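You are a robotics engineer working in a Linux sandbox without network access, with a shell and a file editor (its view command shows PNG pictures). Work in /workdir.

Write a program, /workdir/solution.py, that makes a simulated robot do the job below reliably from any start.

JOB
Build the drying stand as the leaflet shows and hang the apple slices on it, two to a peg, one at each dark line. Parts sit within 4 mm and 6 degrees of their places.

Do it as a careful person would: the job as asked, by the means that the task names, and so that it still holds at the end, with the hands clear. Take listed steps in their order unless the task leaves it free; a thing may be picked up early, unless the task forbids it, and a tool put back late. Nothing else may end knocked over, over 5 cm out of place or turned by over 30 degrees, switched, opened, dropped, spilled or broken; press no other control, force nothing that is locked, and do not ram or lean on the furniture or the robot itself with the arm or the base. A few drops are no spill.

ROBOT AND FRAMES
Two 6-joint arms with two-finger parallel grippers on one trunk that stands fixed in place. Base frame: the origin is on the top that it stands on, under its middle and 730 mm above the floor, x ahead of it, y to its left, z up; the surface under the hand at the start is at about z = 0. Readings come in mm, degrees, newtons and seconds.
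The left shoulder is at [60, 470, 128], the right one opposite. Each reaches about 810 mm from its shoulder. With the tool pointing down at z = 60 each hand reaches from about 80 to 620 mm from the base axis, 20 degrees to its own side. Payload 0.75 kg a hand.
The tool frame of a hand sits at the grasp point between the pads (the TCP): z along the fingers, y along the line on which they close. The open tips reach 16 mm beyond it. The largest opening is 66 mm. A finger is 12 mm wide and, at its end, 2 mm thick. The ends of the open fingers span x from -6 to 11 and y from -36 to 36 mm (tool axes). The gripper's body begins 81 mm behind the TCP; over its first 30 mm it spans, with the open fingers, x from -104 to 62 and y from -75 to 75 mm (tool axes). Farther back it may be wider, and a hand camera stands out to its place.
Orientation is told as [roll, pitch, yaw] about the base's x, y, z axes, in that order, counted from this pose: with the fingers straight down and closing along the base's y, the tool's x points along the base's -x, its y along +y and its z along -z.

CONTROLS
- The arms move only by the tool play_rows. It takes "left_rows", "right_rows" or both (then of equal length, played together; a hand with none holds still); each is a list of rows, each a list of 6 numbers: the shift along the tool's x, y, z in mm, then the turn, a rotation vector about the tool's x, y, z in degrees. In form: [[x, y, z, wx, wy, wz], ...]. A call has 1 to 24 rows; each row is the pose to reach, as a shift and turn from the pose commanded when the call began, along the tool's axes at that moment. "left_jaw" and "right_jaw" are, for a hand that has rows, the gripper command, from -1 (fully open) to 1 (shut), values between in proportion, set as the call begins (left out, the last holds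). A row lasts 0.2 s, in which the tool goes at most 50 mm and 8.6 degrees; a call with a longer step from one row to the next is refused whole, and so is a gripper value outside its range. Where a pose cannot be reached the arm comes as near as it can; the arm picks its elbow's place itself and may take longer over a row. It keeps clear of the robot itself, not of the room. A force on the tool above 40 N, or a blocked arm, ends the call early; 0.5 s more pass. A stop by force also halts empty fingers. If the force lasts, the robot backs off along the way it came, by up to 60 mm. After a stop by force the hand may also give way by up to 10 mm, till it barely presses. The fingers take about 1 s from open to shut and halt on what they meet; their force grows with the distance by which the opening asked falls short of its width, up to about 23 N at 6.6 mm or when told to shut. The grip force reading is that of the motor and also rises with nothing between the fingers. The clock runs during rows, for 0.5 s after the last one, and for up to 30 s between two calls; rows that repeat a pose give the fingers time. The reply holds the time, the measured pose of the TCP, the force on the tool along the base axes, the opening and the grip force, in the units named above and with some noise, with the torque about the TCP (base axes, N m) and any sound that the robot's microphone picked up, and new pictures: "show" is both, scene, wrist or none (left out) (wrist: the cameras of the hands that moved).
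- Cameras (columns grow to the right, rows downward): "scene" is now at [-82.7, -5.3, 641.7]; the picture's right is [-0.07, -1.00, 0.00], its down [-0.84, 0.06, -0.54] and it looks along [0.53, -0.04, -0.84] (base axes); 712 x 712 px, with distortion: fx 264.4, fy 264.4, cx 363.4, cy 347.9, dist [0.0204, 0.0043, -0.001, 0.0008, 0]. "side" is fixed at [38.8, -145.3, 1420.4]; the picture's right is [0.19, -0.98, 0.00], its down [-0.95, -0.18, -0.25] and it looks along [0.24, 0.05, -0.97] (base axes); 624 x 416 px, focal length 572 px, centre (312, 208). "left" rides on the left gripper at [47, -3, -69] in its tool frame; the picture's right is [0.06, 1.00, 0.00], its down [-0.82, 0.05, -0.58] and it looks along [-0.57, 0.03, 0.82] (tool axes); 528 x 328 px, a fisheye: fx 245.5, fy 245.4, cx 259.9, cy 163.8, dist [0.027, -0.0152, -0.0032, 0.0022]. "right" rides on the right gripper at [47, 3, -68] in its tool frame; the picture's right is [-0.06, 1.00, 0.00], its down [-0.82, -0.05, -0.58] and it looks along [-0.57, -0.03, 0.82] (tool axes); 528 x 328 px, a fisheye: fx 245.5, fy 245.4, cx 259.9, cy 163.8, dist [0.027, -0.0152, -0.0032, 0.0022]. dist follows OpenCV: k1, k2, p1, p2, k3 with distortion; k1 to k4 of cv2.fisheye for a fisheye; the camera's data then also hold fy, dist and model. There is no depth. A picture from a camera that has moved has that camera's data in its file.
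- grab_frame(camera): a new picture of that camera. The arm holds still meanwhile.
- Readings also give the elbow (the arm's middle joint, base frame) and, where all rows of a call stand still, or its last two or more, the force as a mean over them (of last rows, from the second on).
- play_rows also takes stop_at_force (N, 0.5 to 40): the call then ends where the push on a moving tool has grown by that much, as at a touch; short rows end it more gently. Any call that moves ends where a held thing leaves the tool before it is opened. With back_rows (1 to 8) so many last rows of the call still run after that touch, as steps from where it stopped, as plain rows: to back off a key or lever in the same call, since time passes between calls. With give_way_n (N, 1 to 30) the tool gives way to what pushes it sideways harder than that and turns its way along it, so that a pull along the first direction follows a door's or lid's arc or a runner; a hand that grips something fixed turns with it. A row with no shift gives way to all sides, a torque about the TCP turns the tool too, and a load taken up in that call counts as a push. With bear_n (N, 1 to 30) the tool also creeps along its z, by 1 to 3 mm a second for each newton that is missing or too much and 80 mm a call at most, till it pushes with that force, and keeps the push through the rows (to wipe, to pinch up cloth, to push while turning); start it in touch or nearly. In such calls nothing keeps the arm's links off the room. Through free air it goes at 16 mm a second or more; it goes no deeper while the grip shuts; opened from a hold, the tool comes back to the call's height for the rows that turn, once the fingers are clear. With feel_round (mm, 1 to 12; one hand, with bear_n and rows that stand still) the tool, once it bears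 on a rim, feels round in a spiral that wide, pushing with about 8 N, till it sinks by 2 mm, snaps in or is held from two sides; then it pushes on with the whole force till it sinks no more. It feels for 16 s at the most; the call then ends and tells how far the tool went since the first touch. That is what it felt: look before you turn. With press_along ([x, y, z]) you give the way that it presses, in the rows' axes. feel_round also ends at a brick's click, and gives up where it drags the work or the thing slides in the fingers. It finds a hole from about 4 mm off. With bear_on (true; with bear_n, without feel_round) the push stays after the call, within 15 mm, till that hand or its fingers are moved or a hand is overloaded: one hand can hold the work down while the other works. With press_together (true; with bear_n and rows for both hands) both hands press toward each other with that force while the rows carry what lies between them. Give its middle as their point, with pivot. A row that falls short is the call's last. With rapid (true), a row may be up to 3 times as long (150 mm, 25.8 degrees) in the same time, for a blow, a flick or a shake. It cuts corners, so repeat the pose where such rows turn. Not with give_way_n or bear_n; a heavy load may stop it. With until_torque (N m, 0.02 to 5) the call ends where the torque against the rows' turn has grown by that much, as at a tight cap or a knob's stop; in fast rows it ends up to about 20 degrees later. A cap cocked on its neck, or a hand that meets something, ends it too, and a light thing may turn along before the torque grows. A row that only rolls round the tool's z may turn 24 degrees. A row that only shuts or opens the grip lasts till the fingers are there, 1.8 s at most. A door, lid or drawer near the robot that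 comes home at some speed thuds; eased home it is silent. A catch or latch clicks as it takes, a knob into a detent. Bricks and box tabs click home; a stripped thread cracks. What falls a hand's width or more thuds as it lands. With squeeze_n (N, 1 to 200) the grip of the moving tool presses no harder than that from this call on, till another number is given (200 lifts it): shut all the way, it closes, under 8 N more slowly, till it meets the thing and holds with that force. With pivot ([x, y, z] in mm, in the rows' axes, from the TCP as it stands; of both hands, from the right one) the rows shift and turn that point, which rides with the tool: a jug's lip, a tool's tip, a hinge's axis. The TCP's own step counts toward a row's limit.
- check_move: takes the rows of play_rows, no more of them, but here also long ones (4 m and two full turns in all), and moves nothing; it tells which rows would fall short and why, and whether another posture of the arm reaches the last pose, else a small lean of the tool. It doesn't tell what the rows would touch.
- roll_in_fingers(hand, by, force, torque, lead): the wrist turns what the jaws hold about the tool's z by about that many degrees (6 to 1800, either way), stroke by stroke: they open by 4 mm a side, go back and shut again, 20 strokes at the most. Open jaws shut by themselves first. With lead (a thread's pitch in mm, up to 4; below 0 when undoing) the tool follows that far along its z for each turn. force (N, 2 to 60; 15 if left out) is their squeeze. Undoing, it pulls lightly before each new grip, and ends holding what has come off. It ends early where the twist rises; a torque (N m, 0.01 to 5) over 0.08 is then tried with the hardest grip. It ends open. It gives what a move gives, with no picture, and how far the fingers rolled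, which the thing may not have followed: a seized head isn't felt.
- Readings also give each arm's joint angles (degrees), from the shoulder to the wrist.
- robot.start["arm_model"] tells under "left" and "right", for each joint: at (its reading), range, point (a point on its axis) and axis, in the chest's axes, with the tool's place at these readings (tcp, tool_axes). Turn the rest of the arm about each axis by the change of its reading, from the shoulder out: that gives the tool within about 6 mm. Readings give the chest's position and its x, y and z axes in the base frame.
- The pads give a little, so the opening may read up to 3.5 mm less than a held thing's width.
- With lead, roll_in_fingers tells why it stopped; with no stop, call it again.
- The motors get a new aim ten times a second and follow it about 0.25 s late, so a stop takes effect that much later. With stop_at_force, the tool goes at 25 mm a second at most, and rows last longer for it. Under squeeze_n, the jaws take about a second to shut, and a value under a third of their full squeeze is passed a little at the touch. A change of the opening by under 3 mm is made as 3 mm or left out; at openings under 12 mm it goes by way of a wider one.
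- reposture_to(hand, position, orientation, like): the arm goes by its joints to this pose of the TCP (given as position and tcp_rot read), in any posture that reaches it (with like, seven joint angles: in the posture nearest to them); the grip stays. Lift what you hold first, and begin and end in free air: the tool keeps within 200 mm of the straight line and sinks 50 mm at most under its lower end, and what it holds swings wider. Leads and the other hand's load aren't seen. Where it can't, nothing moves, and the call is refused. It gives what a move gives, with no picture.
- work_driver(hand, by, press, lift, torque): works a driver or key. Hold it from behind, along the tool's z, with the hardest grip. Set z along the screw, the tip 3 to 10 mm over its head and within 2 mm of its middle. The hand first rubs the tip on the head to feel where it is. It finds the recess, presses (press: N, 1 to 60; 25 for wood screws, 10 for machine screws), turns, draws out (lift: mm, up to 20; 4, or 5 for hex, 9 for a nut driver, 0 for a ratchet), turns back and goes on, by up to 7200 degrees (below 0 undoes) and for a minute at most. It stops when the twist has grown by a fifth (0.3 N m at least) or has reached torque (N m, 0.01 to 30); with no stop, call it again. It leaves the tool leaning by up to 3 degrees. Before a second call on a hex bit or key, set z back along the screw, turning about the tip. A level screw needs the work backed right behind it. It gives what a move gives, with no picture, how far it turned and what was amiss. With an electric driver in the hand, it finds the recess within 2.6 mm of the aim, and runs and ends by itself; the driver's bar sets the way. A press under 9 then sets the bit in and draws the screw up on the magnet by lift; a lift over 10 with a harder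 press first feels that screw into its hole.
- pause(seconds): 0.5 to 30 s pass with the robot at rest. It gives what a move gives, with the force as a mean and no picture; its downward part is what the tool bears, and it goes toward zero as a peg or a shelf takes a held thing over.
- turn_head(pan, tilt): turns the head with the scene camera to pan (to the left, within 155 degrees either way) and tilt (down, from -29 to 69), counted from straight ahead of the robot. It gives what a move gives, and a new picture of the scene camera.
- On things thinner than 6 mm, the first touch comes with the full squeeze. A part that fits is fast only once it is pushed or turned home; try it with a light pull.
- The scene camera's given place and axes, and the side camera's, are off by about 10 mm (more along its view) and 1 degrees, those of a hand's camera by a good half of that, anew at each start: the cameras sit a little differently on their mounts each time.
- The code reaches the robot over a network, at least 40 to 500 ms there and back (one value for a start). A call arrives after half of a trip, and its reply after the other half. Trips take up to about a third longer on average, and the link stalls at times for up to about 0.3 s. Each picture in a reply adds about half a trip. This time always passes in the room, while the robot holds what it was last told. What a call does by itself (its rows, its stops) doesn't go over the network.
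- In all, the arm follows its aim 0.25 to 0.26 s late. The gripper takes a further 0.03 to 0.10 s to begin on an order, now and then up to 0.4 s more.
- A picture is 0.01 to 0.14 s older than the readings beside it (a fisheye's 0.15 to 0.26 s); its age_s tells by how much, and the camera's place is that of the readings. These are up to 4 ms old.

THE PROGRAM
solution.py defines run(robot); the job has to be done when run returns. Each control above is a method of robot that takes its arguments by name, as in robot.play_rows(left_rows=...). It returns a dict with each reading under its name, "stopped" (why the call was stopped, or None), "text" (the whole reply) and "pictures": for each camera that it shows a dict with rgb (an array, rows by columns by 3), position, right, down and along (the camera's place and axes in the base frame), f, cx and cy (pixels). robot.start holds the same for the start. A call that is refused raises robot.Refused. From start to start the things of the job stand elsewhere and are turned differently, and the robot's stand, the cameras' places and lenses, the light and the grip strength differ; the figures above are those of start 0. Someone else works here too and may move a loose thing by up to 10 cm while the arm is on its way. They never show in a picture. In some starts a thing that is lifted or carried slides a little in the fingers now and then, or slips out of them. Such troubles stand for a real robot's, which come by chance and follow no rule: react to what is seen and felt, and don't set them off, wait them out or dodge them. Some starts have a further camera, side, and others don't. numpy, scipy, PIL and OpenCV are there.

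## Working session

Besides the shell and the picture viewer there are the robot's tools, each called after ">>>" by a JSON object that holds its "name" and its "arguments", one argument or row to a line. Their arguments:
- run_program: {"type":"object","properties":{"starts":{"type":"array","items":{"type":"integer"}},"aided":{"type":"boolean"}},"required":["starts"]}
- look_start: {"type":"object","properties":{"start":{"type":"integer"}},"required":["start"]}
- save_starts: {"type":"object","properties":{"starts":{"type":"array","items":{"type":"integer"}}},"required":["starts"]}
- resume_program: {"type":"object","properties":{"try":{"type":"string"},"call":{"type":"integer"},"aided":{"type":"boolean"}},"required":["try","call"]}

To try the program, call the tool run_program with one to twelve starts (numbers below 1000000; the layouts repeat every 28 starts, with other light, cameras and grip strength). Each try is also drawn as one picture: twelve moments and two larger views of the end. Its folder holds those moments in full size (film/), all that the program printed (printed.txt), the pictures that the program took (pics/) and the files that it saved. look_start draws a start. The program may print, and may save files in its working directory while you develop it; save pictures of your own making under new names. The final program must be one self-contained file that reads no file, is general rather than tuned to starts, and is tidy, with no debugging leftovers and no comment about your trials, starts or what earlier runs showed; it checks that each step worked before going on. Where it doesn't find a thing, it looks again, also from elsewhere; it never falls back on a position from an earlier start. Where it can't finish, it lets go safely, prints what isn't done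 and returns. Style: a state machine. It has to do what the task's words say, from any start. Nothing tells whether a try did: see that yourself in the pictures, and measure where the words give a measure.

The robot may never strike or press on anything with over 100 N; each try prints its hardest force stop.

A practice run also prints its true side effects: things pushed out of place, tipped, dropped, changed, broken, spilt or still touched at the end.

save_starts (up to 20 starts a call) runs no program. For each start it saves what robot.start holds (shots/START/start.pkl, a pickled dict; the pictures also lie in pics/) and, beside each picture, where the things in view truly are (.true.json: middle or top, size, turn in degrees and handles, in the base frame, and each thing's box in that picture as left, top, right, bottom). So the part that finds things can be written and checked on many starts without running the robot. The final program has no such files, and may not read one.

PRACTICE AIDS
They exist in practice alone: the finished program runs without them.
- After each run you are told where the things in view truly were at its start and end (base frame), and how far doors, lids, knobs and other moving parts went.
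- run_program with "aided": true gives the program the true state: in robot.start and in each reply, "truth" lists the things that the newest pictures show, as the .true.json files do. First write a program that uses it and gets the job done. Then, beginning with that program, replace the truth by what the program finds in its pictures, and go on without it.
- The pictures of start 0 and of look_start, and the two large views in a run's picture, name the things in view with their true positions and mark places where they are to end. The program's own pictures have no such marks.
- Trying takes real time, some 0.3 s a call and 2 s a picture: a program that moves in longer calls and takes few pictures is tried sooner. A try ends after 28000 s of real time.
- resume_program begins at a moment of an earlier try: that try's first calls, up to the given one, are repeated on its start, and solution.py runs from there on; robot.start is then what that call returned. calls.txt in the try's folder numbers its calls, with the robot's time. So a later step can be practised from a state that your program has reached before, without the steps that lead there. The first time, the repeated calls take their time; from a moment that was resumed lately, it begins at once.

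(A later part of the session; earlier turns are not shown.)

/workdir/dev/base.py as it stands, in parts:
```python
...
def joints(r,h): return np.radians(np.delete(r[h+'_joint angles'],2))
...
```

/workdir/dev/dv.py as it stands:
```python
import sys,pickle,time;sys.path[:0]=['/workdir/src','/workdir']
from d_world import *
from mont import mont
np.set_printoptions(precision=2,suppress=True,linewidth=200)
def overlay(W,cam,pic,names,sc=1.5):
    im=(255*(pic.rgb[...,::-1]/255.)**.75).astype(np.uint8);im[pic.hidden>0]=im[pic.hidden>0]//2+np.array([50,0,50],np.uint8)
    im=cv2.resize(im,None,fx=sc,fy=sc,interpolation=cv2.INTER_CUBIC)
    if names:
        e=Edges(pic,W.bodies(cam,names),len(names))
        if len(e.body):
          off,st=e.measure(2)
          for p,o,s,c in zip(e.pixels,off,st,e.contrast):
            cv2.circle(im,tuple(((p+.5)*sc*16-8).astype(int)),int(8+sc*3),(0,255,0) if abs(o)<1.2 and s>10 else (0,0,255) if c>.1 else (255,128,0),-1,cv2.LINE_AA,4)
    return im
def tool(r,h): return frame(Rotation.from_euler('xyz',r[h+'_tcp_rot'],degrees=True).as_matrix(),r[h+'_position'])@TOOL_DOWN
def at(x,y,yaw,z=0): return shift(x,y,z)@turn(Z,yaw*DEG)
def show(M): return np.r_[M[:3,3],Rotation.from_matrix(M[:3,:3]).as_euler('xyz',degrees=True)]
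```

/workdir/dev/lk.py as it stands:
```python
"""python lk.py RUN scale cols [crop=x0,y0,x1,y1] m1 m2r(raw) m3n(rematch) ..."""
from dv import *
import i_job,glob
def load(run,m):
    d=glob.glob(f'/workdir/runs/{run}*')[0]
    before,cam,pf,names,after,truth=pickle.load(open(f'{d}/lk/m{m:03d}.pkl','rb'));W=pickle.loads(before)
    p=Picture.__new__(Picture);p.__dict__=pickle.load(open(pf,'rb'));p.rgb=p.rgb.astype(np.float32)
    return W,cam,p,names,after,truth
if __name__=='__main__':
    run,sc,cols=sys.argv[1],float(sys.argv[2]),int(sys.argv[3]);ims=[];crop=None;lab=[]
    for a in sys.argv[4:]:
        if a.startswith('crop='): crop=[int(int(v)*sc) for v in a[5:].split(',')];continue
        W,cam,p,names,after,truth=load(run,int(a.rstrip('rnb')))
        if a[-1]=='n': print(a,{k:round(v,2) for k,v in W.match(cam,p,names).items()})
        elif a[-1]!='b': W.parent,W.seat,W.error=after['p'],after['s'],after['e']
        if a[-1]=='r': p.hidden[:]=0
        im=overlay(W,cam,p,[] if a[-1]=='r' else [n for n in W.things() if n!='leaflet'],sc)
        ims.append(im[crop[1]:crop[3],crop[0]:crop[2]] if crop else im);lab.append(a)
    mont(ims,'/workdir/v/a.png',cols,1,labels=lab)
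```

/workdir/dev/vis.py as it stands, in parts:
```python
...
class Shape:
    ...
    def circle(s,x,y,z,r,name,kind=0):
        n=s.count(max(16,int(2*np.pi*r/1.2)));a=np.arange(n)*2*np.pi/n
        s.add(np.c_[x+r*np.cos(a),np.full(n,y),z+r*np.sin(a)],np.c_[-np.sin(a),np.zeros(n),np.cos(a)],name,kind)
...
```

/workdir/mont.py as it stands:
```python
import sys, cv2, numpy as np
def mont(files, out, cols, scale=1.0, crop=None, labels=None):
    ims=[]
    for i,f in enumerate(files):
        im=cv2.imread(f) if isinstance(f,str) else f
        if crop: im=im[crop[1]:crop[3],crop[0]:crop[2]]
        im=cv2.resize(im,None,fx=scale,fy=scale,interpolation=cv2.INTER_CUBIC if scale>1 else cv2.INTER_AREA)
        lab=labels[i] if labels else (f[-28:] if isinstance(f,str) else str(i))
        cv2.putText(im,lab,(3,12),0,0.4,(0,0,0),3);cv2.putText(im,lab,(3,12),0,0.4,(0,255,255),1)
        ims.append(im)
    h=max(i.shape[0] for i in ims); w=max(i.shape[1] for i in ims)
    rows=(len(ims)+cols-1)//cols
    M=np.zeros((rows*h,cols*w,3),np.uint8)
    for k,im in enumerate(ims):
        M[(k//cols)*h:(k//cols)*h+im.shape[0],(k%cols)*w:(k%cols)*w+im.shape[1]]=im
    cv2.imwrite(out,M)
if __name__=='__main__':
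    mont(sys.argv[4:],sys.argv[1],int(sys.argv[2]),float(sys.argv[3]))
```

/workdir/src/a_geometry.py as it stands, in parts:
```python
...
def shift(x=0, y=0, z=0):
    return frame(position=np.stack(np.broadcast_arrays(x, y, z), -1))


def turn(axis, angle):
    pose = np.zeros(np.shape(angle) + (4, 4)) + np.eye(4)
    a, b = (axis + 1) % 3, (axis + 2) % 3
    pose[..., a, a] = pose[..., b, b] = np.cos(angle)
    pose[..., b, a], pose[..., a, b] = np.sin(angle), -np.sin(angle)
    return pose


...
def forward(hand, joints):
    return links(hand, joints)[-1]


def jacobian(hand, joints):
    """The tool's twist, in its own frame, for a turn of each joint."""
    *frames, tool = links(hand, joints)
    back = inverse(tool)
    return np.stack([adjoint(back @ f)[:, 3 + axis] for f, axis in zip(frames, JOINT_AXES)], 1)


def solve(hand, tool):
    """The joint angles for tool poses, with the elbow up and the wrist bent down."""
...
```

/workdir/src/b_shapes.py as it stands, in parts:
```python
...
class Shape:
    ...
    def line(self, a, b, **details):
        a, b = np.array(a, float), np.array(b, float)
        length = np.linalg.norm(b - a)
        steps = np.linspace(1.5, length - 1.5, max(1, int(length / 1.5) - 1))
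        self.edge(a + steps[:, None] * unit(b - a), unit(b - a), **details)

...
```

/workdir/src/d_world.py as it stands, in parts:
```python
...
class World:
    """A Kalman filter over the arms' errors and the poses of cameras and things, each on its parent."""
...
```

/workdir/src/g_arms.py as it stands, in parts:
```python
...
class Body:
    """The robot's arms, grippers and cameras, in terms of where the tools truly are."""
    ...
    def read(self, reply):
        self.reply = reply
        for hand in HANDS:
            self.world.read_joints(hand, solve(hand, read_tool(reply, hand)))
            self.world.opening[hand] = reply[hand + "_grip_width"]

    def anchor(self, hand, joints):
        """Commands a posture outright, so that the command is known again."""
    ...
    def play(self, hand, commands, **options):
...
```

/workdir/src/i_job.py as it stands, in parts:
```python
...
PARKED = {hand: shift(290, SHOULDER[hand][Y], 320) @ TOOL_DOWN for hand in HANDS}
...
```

View /workdir/v/a.png

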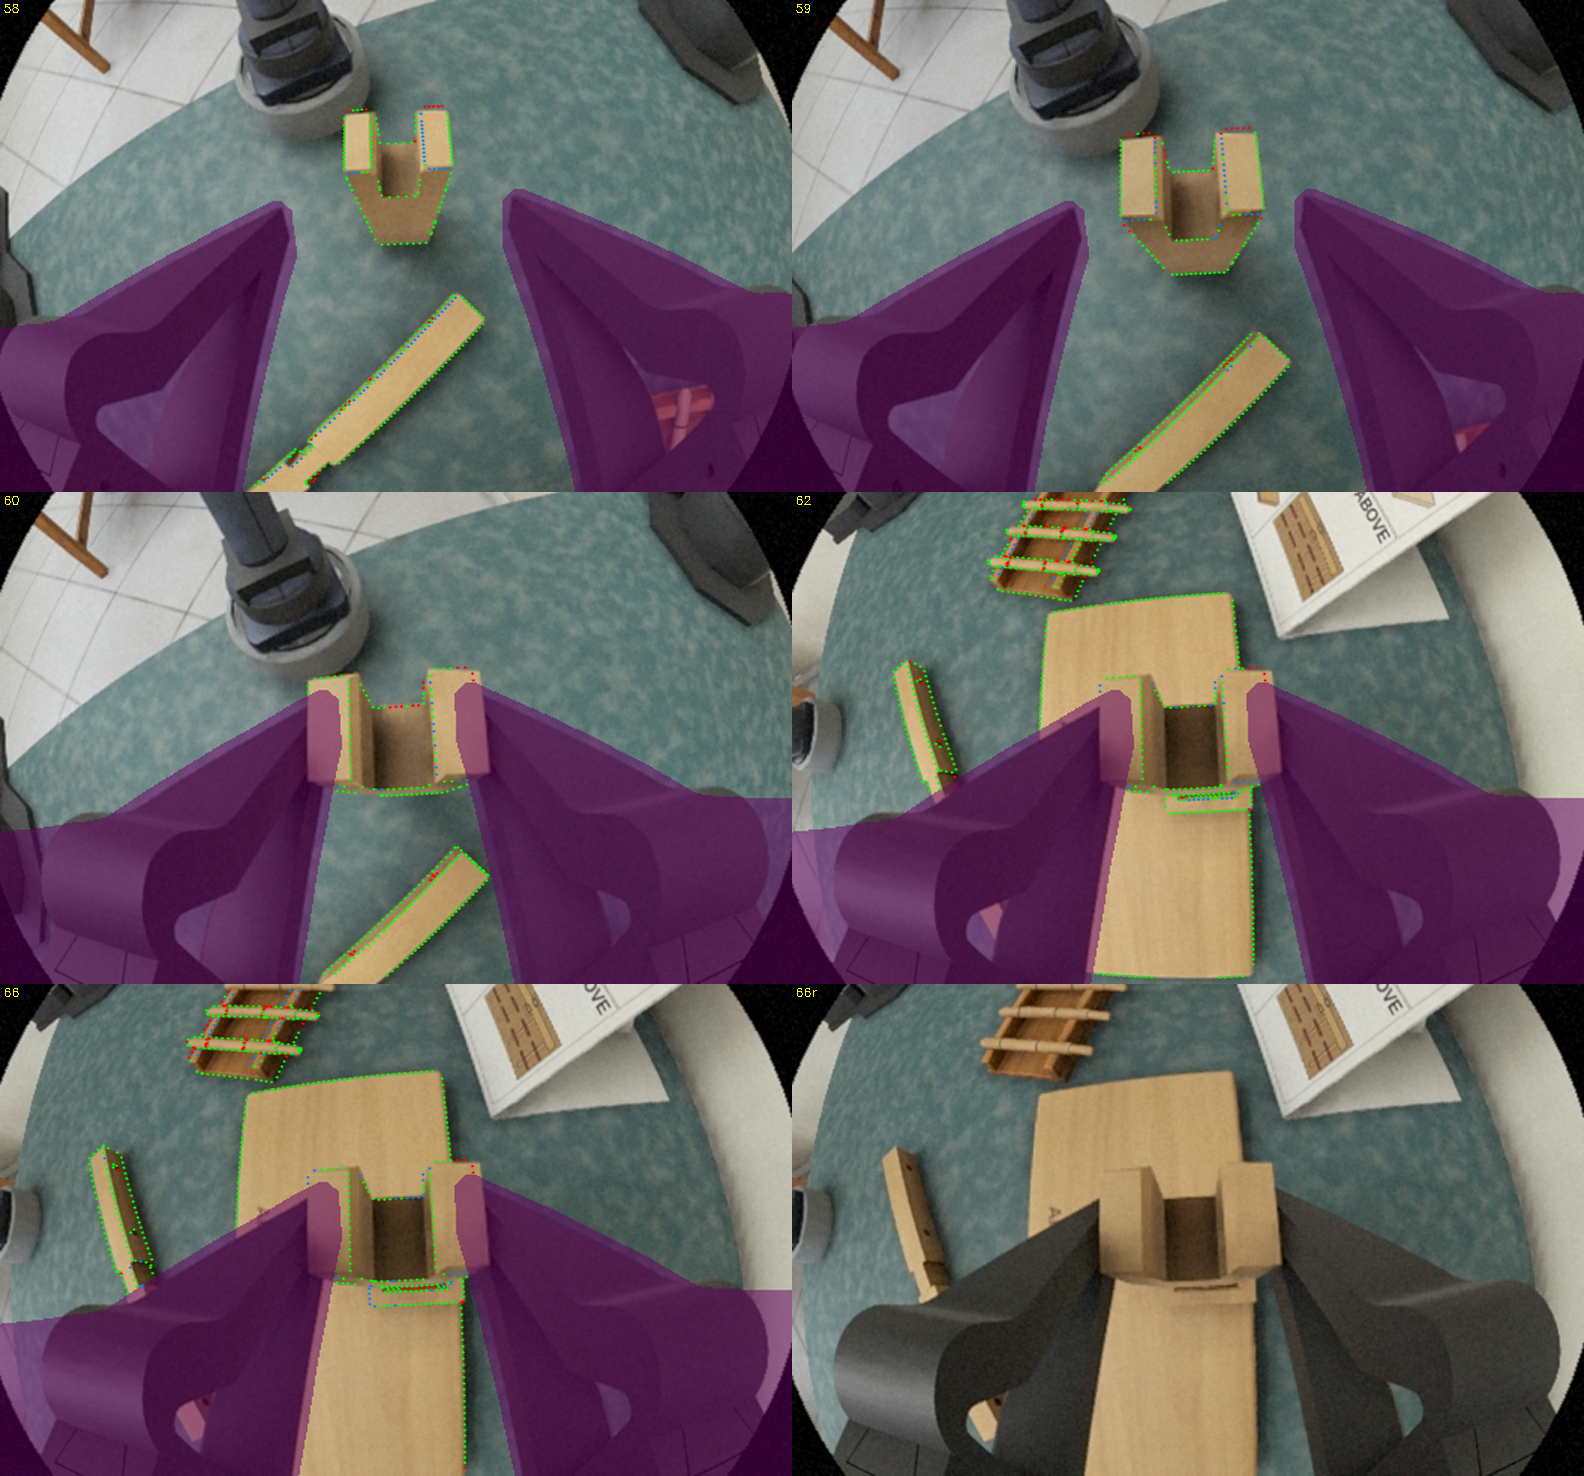

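```bash
cd /workdir/dev; python lk.py 011_start1 4.5 2 crop=190,70,350,220 59r 59 66r 70r 71r 72r 72 73r
```

```text
(no output)
```

View /workdir/v/a.png

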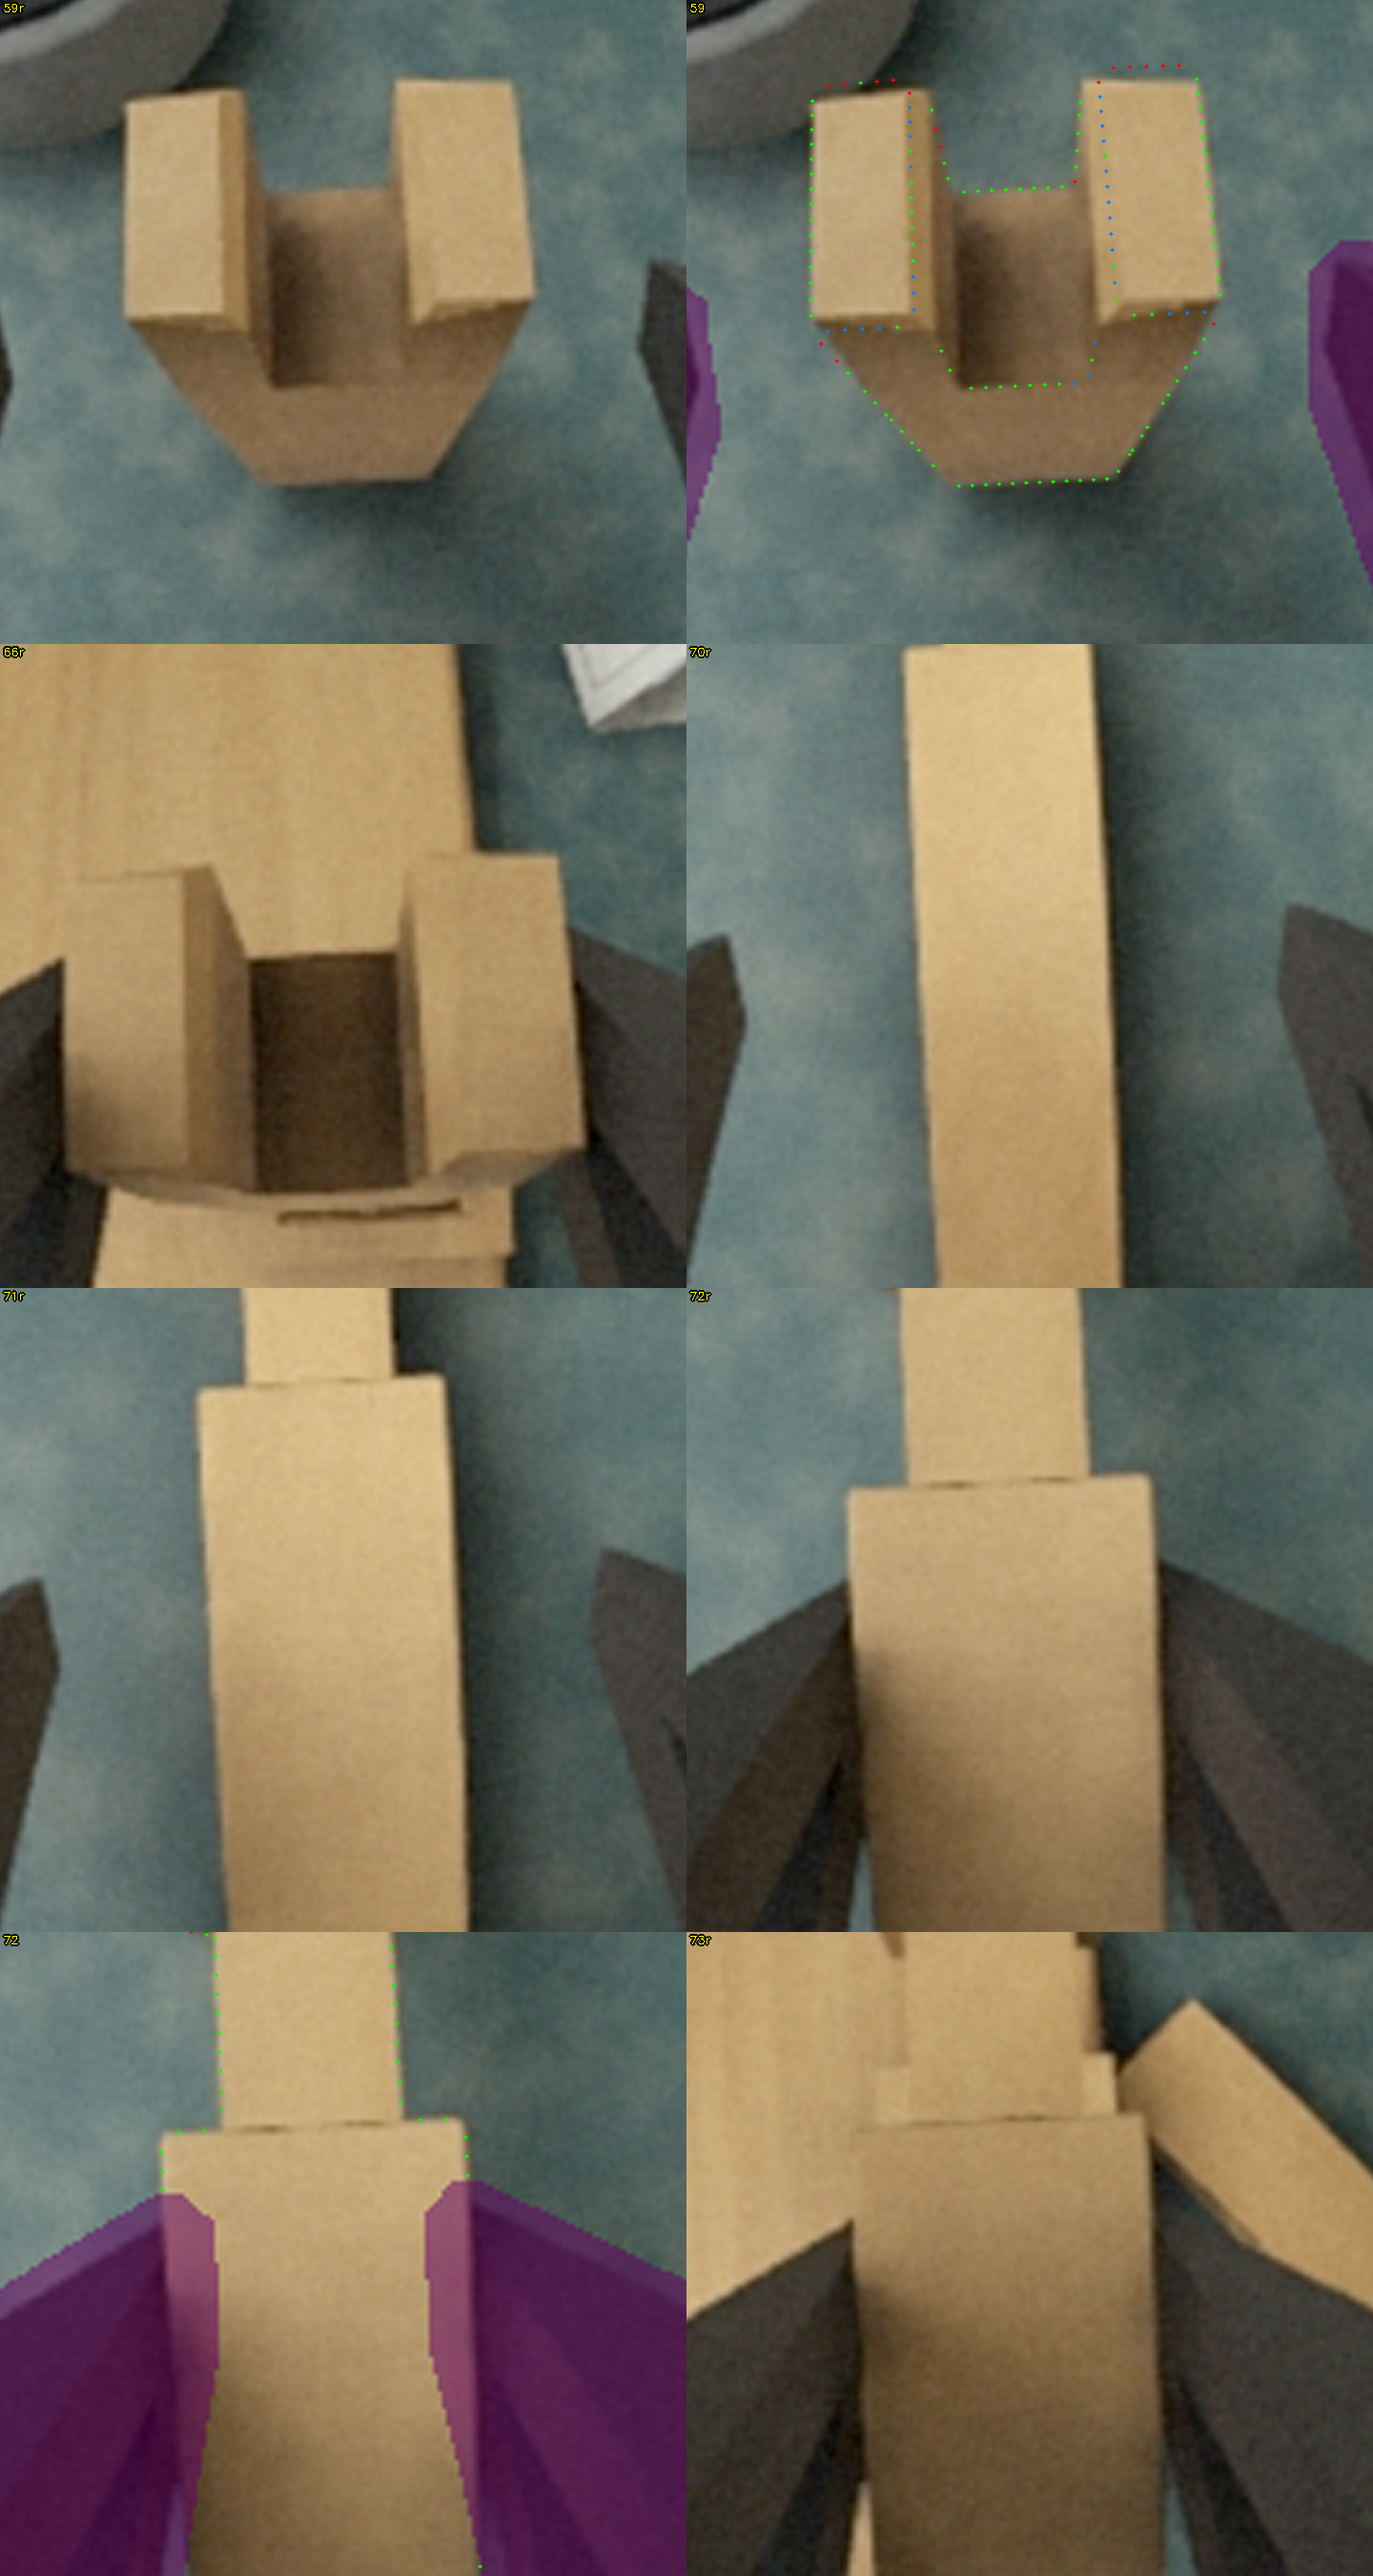

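```bash
cd /workdir; cat > solution.py <<'E'
import sys,pickle
sys.path[:0]=['/workdir/src']
from i_job import *
def run(robot):
    W=World();B=Body(robot,W);h='right';R=np.random.default_rng(3);L=[]
    B.anchor('left',solve('left',PARKED['left']))
    for T in (shift(480,-130,300)@turn(Z,.6)@turn(Y,-.6)@TOOL_DOWN,shift(330,-330,260)@TOOL_DOWN):
        q=solve(h,T);B.anchor(h,q);c0=B.drives[h].command.copy();c=c0.copy();way=np.ones(6)
        for i in range(130):
            if i%26 in(12,13,14,25): pass
            else:
                way=np.where(abs(c-c0)>2*DEG,-np.sign(c-c0),way*np.where(R.random(6)<.15,-1,1))
                c=c+way*R.choice([.05,.1,.2,.3,.6],6)*DEG
            B.play(h,[c]*(1 if i<65 else 3));L.append((c,W.joints[h],B.reply['clock'],B.reply[h+'_wrist_force'],B.reply[h+'_joint angles']))
    pickle.dump(L,open('fr.pkl','wb'))
E
```

```text
(no output)
```

>>> {"name": "run_program", "arguments": {
  "starts": [1]
}}

```text
start 1: the program ran to its end; ended at 275 s after 263 calls; force stops 0; side effects: none; picture: runs/012_start1/film.png
truly, at the start (base frame, mm): drying stand foot middle [461.0, -122.0, 29.0], turned -97.0 degrees; forked mast middle [141.0, 21.0, 73.0], turned 158.0 degrees; cross bar middle [267.0, -101.0, 15.0], turned 112.0 degrees; drying peg middle [445.0, 216.0, 27.0], turned -116.0 degrees; cored apple slice middle [299.0, -366.0, 38.0], turned -102.0 degrees; cored apple slice middle [283.0, -444.0, 38.0], turned -102.0 degrees; drying peg middle [426.0, 177.0, 27.0], turned -116.0 degrees; cored apple slice middle [342.0, -375.0, 38.0], turned -102.0 degrees; cored apple slice middle [326.0, -453.0, 38.0], turned -102.0 degrees; drying peg middle [408.0, 140.0, 27.0], turned -116.0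 degrees; cored apple slice middle [385.0, -384.0, 38.0], turned -102.0 degrees; cored apple slice middle [369.0, -462.0, 38.0], turned -102.0 degrees; drying peg middle [390.0, 103.0, 27.0], turned -116.0 degrees; cored apple slice middle [428.0, -393.0, 38.0], turned -102.0 degrees; cored apple slice middle [412.0, -471.0, 38.0], turned -102.0 degrees; peg rest middle [408.0, 163.0, 14.0], turned -116.0 degrees
truly, at the end (base frame, mm): drying stand foot middle [461.0, -122.0, 29.0], turned -97.0 degrees; forked mast middle [141.0, 21.0, 73.0], turned 158.0 degrees; cross bar middle [267.0, -101.0, 15.0], turned 112.0 degrees; drying peg middle [445.0, 216.0, 27.0], turned -116.0 degrees; cored apple slice middle [299.0, -366.0, 38.0], turned -102.0 degrees; cored apple slice middle [283.0, -444.0, 38.0], turned -102.0 degrees; drying peg middle [426.0, 177.0, 27.0], turned -116.0 degrees; cored apple slice middle [342.0, -375.0, 38.0], turned -102.0 degrees; cored apple slice middle [326.0, -453.0, 38.0], turned -102.0 degrees; drying peg middle [408.0, 140.0, 27.0], turned -116.0 degrees; cored apple slice middle [385.0, -384.0, 38.0], turned -102.0 degrees; cored apple slice middle [369.0, -462.0, 38.0], turned -102.0 degrees; drying peg middle [390.0, 103.0, 27.0], turned -116.0 degrees; cored apple slice middle [428.0, -393.0, 38.0], turned -102.0 degrees; cored apple slice middle [412.0, -471.0, 38.0], turned -102.0 degrees; slice rack middle [355.0, -418.0, 12.0], turned -102.0 degrees
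```

```bash
cd /workdir/dev; cat > t19.py <<'E'
from dv import *
L=pickle.load(open('/workdir/runs/012_start1/fr.pkl','rb'))
C=np.array([l[0] for l in L])/DEG;Q=np.array([l[1] for l in L])/DEG;S=np.array([sag('right',l[1]) for l in L])/DEG
im=np.full((6*190,1600,3),255,np.uint8)
for j in range(6):
  for a in (0,130):
    c=C[a:a+130,j];q=Q[a:a+130,j]-S[a:a+130,j];m=c.mean()
    for v,col in((c-m,(200,200,200)),(q-m,(255,0,0)),((c-q)*2,(0,0,255))):
        p=np.c_[(np.arange(130)+a)*6.1+5,j*190+95-v*35];cv2.polylines(im,[(p*16).astype(np.int32)],0,col,1,cv2.LINE_AA,4)
    cv2.line(im,(0,j*190+95),(1600,j*190+95),(0,200,0))
cv2.imwrite('/workdir/v/a.png',im)
for a in(0,130):
  for i in range(130):
    if i%26 in(12,13,14) and i<70 and i>30: print(a+i,Q[a+i]-Q[a+i-1],C[a+i]-Q[a+i]+S[a+i])
E
python t19.py
```

```text
38 [ 0.02  0.   -0.02 -0.01  0.02  0.02] [ 0.38 -0.68  0.54  0.01 -0.44 -0.16]
39 [ 0.01 -0.01  0.   -0.    0.01  0.01] [ 0.37 -0.67  0.54  0.02 -0.45 -0.17]
40 [ 0.01 -0.02  0.03 -0.01 -0.01  0.01] [ 0.37 -0.65  0.51  0.02 -0.44 -0.18]
64 [-0.   -0.05  0.05 -0.02 -0.2   0.01] [-0.22 -0.8   0.07 -0.07 -0.07 -0.12]
65 [ 0.03  0.02 -0.11 -0.07  0.1   0.13] [-0.24 -0.83  0.18  0.   -0.17 -0.24]
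66 [-0.01 -0.   -0.05  0.01  0.06 -0.01] [-0.23 -0.82  0.23 -0.   -0.23 -0.23]
168 [-0.02  0.   -0.18 -0.01 -0.05 -0.02] [ 0.22 -0.51 -0.14  0.13 -0.19 -0.09]
169 [ 0.    0.   -0.04  0.    0.04  0.  ] [ 0.22 -0.51 -0.1   0.13 -0.23 -0.09]
170 [ 0.01  0.03 -0.07  0.    0.04  0.01] [ 0.21 -0.54 -0.03  0.13 -0.27 -0.1 ]
194 [0. 0. 0. 0. 0. 0.] [-0.3  -0.44  0.61  0.14 -0.02  0.04]
195 [-0.01 -0.03  0.05  0.   -0.02 -0.01] [-0.29 -0.41  0.56  0.14  0.    0.05]
196 [-0.01 -0.03  0.03  0.   -0.   -0.01] [-0.29 -0.39  0.53  0.14  0.    0.05]
```

View /workdir/v/a.png

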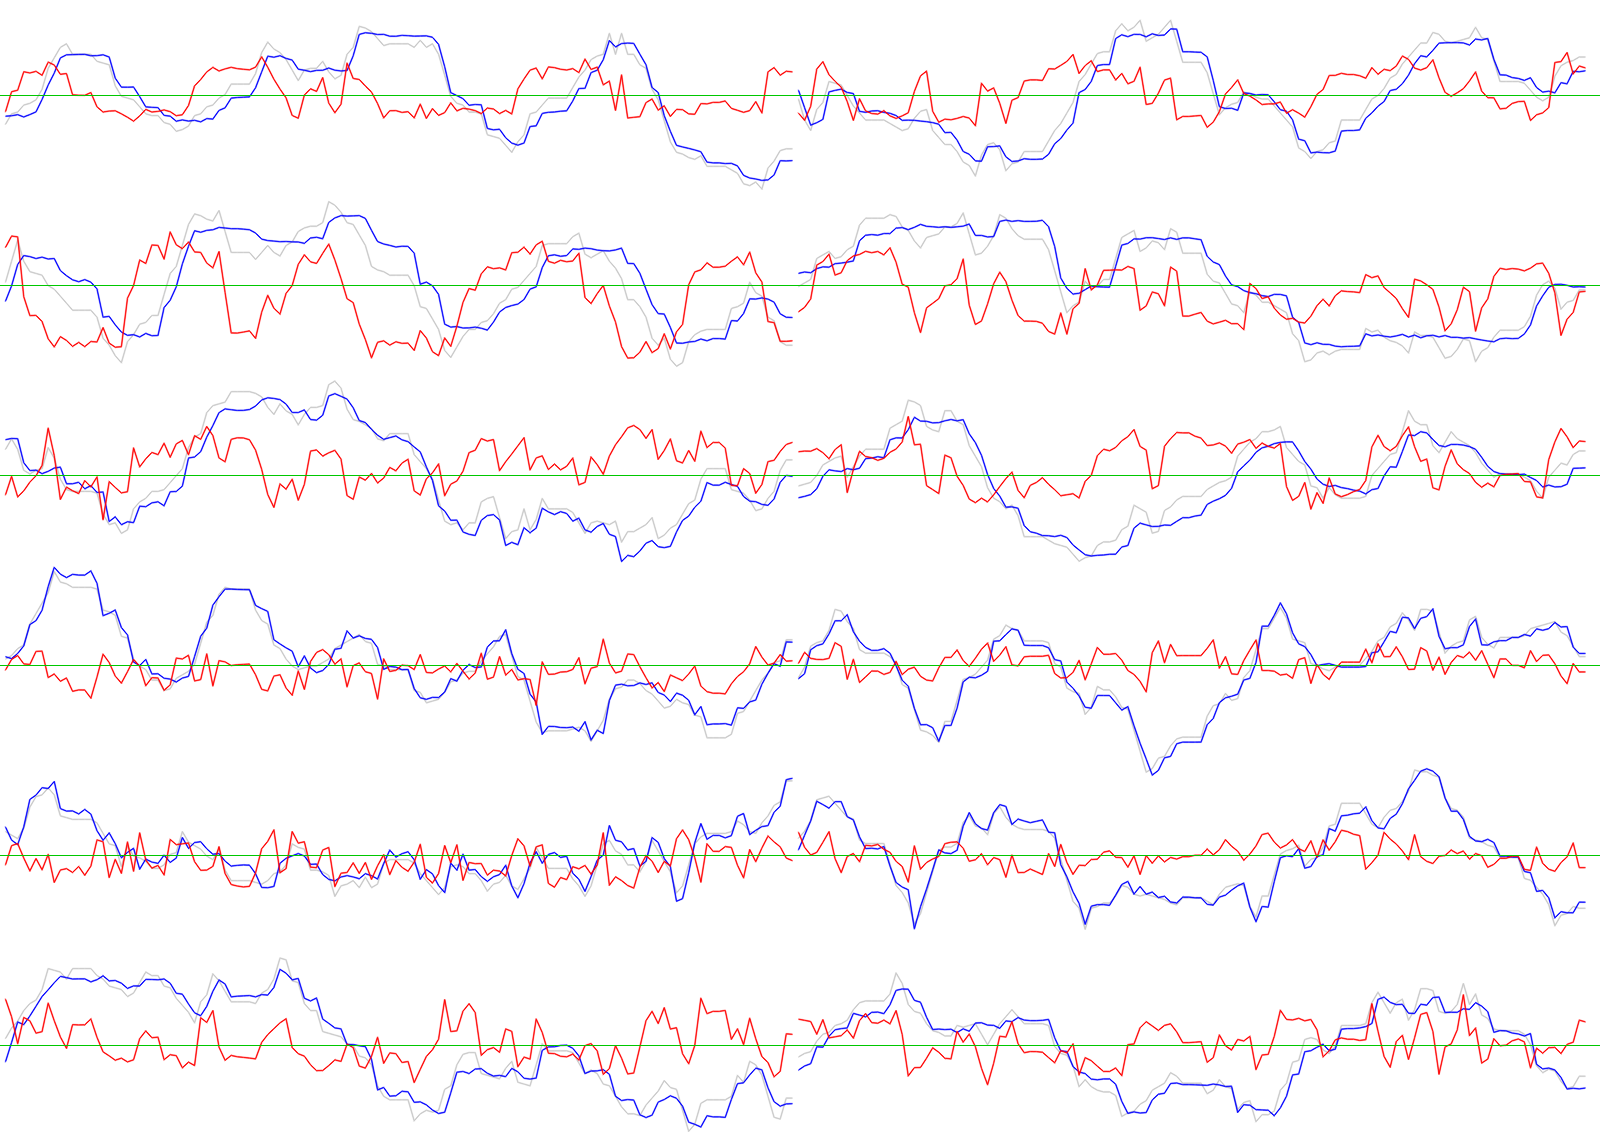

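```bash
cd /workdir/dev; cat > t20.py <<'E'
from dv import *
L=pickle.load(open('/workdir/runs/012_start1/fr.pkl','rb'))
C=np.array([l[0] for l in L])/DEG;Q=np.array([l[1] for l in L])/DEG;S=np.array([sag('right',l[1]) for l in L])/DEG
A=np.delete(np.array([l[4] for l in L]),2,1);F=np.array([l[3] for l in L]);T=np.array([l[2] for l in L])
print('reported-solved',(A-Q).mean(0),(A-Q).std(0),np.array([l[4][2] for l in L]).std())
for a in (0,130):
    s=slice(a+1,a+130);E=(C-Q)[s];X_=np.c_[E,np.ones(len(E))]
    k=np.linalg.lstsq(X_,F[s],rcond=None)[0];print('F~e resid',(X_@k-F[s]).std(0),F[s].std(0))
    dQ=np.diff(Q[a:a+130],axis=0);dC=np.diff(C[a:a+130],axis=0);Ep=(C-Q)[a:a+129]
    X_=np.c_[dC,Ep,np.ones(129)];k=np.linalg.lstsq(X_,dQ,rcond=None)[0];print(k.T);print((X_@k-dQ).std(0),dQ.std(0))
print(np.diff(T)[:5],np.diff(T)[70:75])
E
python t20.py
```

```text
reported-solved [-0.01  0.01 -0.    0.02  0.03 -0.05] [0.04 0.04 0.06 0.05 0.06 0.05] 0.0
F~e resid [1.38 1.2  1.33] [3.25 2.76 2.53]
[[ 0.58  0.13 -0.    0.01 -0.05 -0.05  0.36 -0.05 -0.04 -0.14  0.05 -0.08 -0.09]
 [ 0.04  0.49 -0.03  0.04 -0.02 -0.06  0.08  0.19 -0.06  0.22  0.04  0.05  0.22]
 [-0.03  0.12  0.49 -0.05  0.    0.    0.11 -0.03  0.4  -0.1   0.12  0.    0.19]
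 [-0.   -0.04 -0.02  0.78  0.05  0.06 -0.04  0.02  0.03  0.72 -0.05  0.08  0.1 ]
 [-0.04 -0.09 -0.09  0.1   0.79  0.07  0.09  0.   -0.    0.18  0.75 -0.08  0.22]
 [-0.    0.13 -0.04  0.01 -0.04  0.46  0.11 -0.01 -0.02  0.04  0.09  0.44 -0.01]]
[0.1  0.13 0.15 0.15 0.18 0.14] [0.24 0.25 0.26 0.32 0.34 0.25]
F~e resid [0.87 0.69 0.85] [2.23 1.35 2.  ]
[[ 0.55  0.01 -0.05  0.06 -0.01 -0.02  0.38  0.08 -0.01 -0.19 -0.01  0.01  0.03]
 [ 0.03  0.4   0.01 -0.07  0.08 -0.07 -0.06  0.29  0.02  0.06 -0.02 -0.08  0.2 ]
 [ 0.01 -0.02  0.38 -0.01  0.01 -0.04  0.03  0.01  0.3  -0.12  0.05  0.03  0.16]
 [-0.04 -0.05  0.04  0.72  0.11  0.02 -0.03  0.01  0.02  0.71 -0.03 -0.05  0.01]
 [-0.02  0.01 -0.01 -0.    0.87 -0.04  0.03  0.01 -0.05  0.01  0.61 -0.01 -0.01]
 [ 0.13 -0.06 -0.02  0.06  0.04  0.48 -0.02 -0.   -0.05  0.02 -0.04  0.49 -0.05]]
[0.12 0.11 0.09 0.11 0.13 0.12] [0.25 0.19 0.18 0.3  0.33 0.23]
[0.8 0.9 0.8 0.9 0.8] [1.3 1.2 1.2 1.4 1.2]
```

```bash
cd /workdir/dev; cat > t21.py <<'E'
from dv import *
L=pickle.load(open('/workdir/runs/012_start1/fr.pkl','rb'))
C=np.array([l[0] for l in L])/DEG;Q=np.array([l[1] for l in L])/DEG;S=np.array([sag('right',l[1]) for l in L])/DEG
im=np.full((2*400,6*260,3),255,np.uint8)
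for j in range(6):
  for r,a in enumerate((0,130)):
    o=np.array([j*260+130,r*400+200]);cv2.line(im,(o[0]-120,o[1]),(o[0]+120,o[1]),(0,200,0));cv2.line(im,(o[0],o[1]-190),(o[0],o[1]+190),(0,200,0))
    for i in range(a+1,a+130):
        p=o+[(Q[i,j]-Q[i-1,j])*150,-(C[i,j]-Q[i,j]+S[i,j])*180]
        cv2.circle(im,tuple(p.astype(int)),2,(0,0,0) if (C[i]==C[i-1]).all() else (0,0,255) if i-a<65 else (255,0,0),-1)
cv2.imwrite('/workdir/v/a.png',im)
for i in range(95,118): print(i,C[i]-C[i-1],Q[i]-Q[i-1],C[i]-Q[i]+S[i])
E
python t21.py
```

```text
95 [ 0.2 -0.6 -0.3 -0.1 -0.3 -0.3] [ 0.01  0.04 -0.33  0.27 -0.34 -0.5 ] [ 0.52 -0.17 -0.1  -0.26 -0.14 -0.  ]
96 [ 0.3 -0.1  0.3 -0.3  0.3  0.1] [ 0.45 -0.02 -0.06 -0.52  0.42  0.07] [ 0.37 -0.26  0.26 -0.04 -0.27  0.03]
97 [ 0.1   0.1   0.05  0.3   0.6  -0.1 ] [ 0.07 -0.04  0.16  0.28  0.47  0.  ] [ 0.4  -0.12  0.15 -0.02 -0.13 -0.08]
98 [ 0.05  0.1  -0.05  0.3   0.6  -0.3 ] [ 0.3  -0.02  0.09 -0.09  0.14  0.03] [ 0.15  0.    0.02  0.38  0.32 -0.41]
99 [ 0.6  -0.3  -0.05  0.6   0.1  -0.05] [ 0.55 -0.01 -0.31  0.93  0.85 -0.13] [ 0.21 -0.29  0.28  0.03 -0.43 -0.33]
100 [-0.6 -0.2  0.1  0.3 -0.3 -0.3] [-0.18  0.03 -0.06  0.44 -0.42 -0.63] [-0.21 -0.52  0.44 -0.11 -0.3  -0.  ]
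101 [ 0.6  -0.3  -0.6   0.05 -0.1  -0.3 ] [ 0.09  0.05 -0.72  0.03 -0.04 -0.12] [ 0.29 -0.87  0.55 -0.08 -0.36 -0.18]
102 [-0.6 -0.6  0.3  0.2 -0.3 -0.2] [ 0.01 -0.44  0.17 -0.05 -0.23  0.03] [-0.32 -1.04  0.68  0.16 -0.43 -0.41]
103 [0. 0. 0. 0. 0. 0.] [-0.01 -0.   -0.03  0.01  0.04 -0.01] [-0.31 -1.03  0.71  0.16 -0.47 -0.39]
104 [-0.3  -0.2   0.1  -0.1  -0.2  -0.05] [-0.31 -0.28  0.16  0.07 -0.5  -0.42] [-0.3  -0.95  0.66 -0.02 -0.17 -0.02]
105 [-0.1 -0.3  0.1 -0.2  0.3  0.3] [-0.3  -0.46  0.23 -0.04  0.13 -0.08] [-0.1  -0.8   0.53 -0.18 -0.    0.35]
106 [-0.6 -0.6  0.2 -0.1  0.6  0.2] [-0.65 -0.45  0.07  0.04  0.68  0.07] [-0.05 -0.96  0.66 -0.32 -0.08  0.49]
107 [-0.3 -0.2 -0.6 -0.2 -0.3  0.2] [-0.14 -0.26 -0.18 -0.27 -0.14  0.38] [-0.21 -0.9   0.23 -0.24 -0.24  0.31]
108 [-0.6  0.2  0.1 -0.2 -0.3  0.3] [-0.66 -0.01 -0.03 -0.07 -0.46  0.07] [-0.15 -0.69  0.36 -0.37 -0.08  0.54]
109 [-0.6  -0.6   0.2   0.05 -0.3  -0.2 ] [-0.45 -0.39  0.04 -0.19 -0.23  0.11] [-0.3  -0.91  0.52 -0.14 -0.15  0.23]
110 [-0.3  -0.2   0.1   0.2  -0.6  -0.05] [-0.4  -0.45  0.41  0.24 -0.99 -0.07] [-0.2  -0.66  0.21 -0.18  0.24  0.25]
111 [-0.05  0.1   0.3  -0.1   0.2  -0.6 ] [-0.05 -0.01  0.33 -0.06  0.07 -0.23] [-0.2  -0.56  0.18 -0.22  0.37 -0.12]
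112 [-0.1   0.6   0.3  -0.05  0.6  -0.6 ] [-0.04  0.03  0.12 -0.14  0.74 -0.46] [-0.26  0.01  0.36 -0.12  0.23 -0.26]
113 [-0.05  0.2   0.1  -0.3   0.6   0.2 ] [-0.04  0.01  0.25 -0.41  0.85 -0.06] [-0.27  0.19  0.2  -0.01 -0.03 -0.  ]
114 [ 0.1   0.1   0.6  -0.05  0.2   0.6 ] [-0.05  0.07  0.17  0.24  0.55 -0.08] [-0.12  0.22  0.63 -0.29 -0.38  0.68]
115 [-0.3   0.05  0.3  -0.6   0.1   0.1 ] [-0.3  -0.05  0.54 -0.52 -0.45  0.32] [-0.12  0.32  0.4  -0.37  0.17  0.46]
116 [0. 0. 0. 0. 0. 0.] [-0.02  0.06 -0.07  0.02  0.11 -0.03] [-0.1   0.26  0.47 -0.4   0.06  0.49]
117 [0. 0. 0. 0. 0. 0.] [0. 0. 0. 0. 0. 0.] [-0.1   0.26  0.47 -0.4   0.06  0.49]
```

View /workdir/v/a.png

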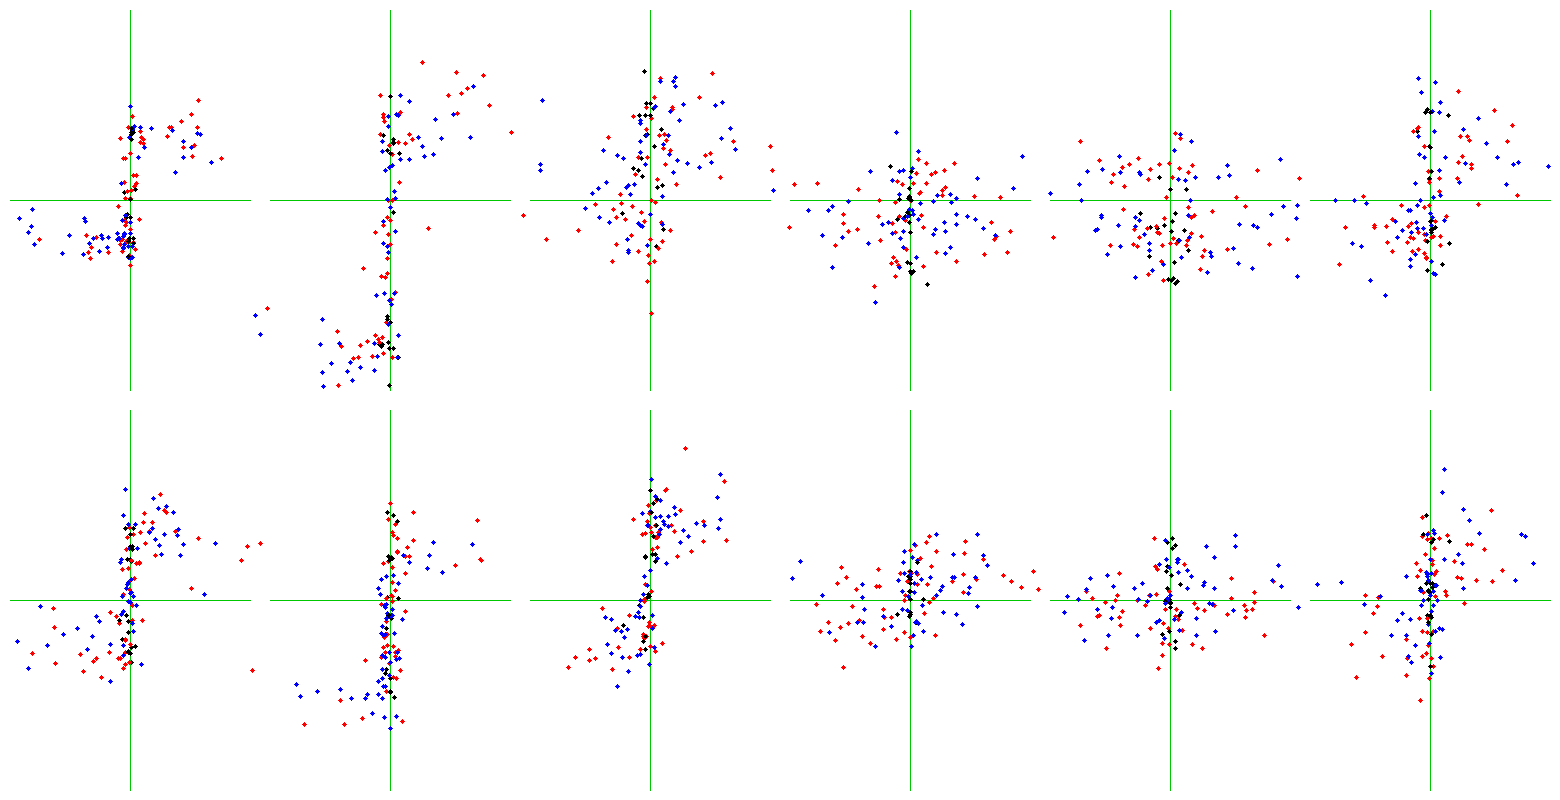

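```bash
cd /workdir; python - <<'E'
s=open('solution.py').read()
s=s.replace("B.play(h,[c]*(1 if i<65 else 3));","""tool=forward(h,c);B.read(robot.reposture_to(hand=h,position=tool[:3,3].tolist(),orientation=Rotation.from_matrix((tool@TOOL_DOWN)[:3,:3]).as_euler('xyz',degrees=True).tolist(),like=np.insert(c/DEG,2,0).tolist()));""")
s+="    print(B.reply['text'][-300:])\n"
open('solution.py','w').write(s)
E
cd dev; cat > t22.py <<'E'
from dv import *
from scipy.optimize import least_squares
L=pickle.load(open('/workdir/runs/012_start1/fr.pkl','rb'))
C=np.array([l[0] for l in L]);Q=np.array([l[1] for l in L])
def sim(lam,w,tp,tr,sub,a,n=130,rep=1):
    J=jacobian('right',C[a:a+n].mean(0))*np.r_[[1e-3]*3,[w]*3][:,None];P=J.T@np.linalg.inv(J@J.T+lam**2*np.eye(6))@J
    q=C[a].copy();out=[q.copy()]
    for i in range(a+1,a+n):
        for s in range(1,sub+1):
            c=C[i-1]+(C[i]-C[i-1])*s/sub
            for k in range(60):
                e=J@(c-q)
                if e[:3]@e[:3]<tp*tp and e[3:]@e[3:]<(tr*w)**2: break
                q=q+P@(c-q)
        out.append(q.copy())
    return np.array(out)
def cost(par,v=False):
    tot=[]
    for a in(0,130):
        c=sim(*par,a)/DEG;q=Q[a:a+130]/DEG;r=[]
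        for j in range(6):
            best=(9,)
            for f in(.05,.1,.15,.2,.25,.3,.4,.5,.6):
                b=np.arange(-1.5,1.5,.04)[:,None];pred=np.clip(q[:-1,j],c[1:,j]+b-f,c[1:,j]+b+f);e=np.abs(pred-q[1:,j]).mean(1)
                best=min(best,(e.min(),f))
            r.append(best)
        tot.append(np.array(r)[:,0])
        if v: print(np.array(r).T)
    return np.mean(tot)
print('exact',cost((1e-4,1,1e-6,1e-6,1),True))
R=np.random.default_rng(0);res=[]
for i in range(500):
    p=(R.choice([.003,.01,.02,.03,.05,.1]),R.choice([.05,.1,.15,.2,.3,.5,1]),R.choice([1e-4,2e-4,3e-4,5e-4,1e-3,2e-3]),R.choice([.002,.003,.005,.01,.02]),R.choice([1,2]));res.append((cost(p),p))
res.sort()
for c,p in res[:10]: print(round(c,4),list(map(float,p)))
cost(res[0][1],True)
E
python t22.py
```

```text
[[0.05 0.07 0.12 0.12 0.16 0.1 ]
 [0.3  0.6  0.3  0.15 0.1  0.3 ]]
[[0.07 0.05 0.07 0.08 0.1  0.08]
 [0.3  0.4  0.4  0.15 0.1  0.3 ]]
exact 0.08822213366476352
0.0873 [0.01, 0.05, 0.001, 0.005, 1.0]
0.0874 [0.03, 0.2, 0.001, 0.005, 1.0]
0.0875 [0.01, 0.05, 0.001, 0.02, 2.0]
0.0875 [0.02, 0.1, 0.0002, 0.01, 1.0]
0.0875 [0.01, 0.05, 0.0001, 0.01, 1.0]
0.0875 [0.01, 0.05, 0.0005, 0.003, 1.0]
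0.0875 [0.01, 0.05, 0.0005, 0.003, 1.0]
0.0876 [0.03, 0.1, 0.0001, 0.01, 2.0]
0.0876 [0.03, 0.1, 0.0002, 0.003, 2.0]
0.0876 [0.03, 0.3, 0.001, 0.01, 1.0]
[[0.04 0.07 0.12 0.11 0.16 0.09]
 [0.3  0.6  0.3  0.1  0.1  0.3 ]]
[[0.06 0.05 0.07 0.08 0.11 0.08]
 [0.3  0.4  0.4  0.15 0.1  0.3 ]]
```

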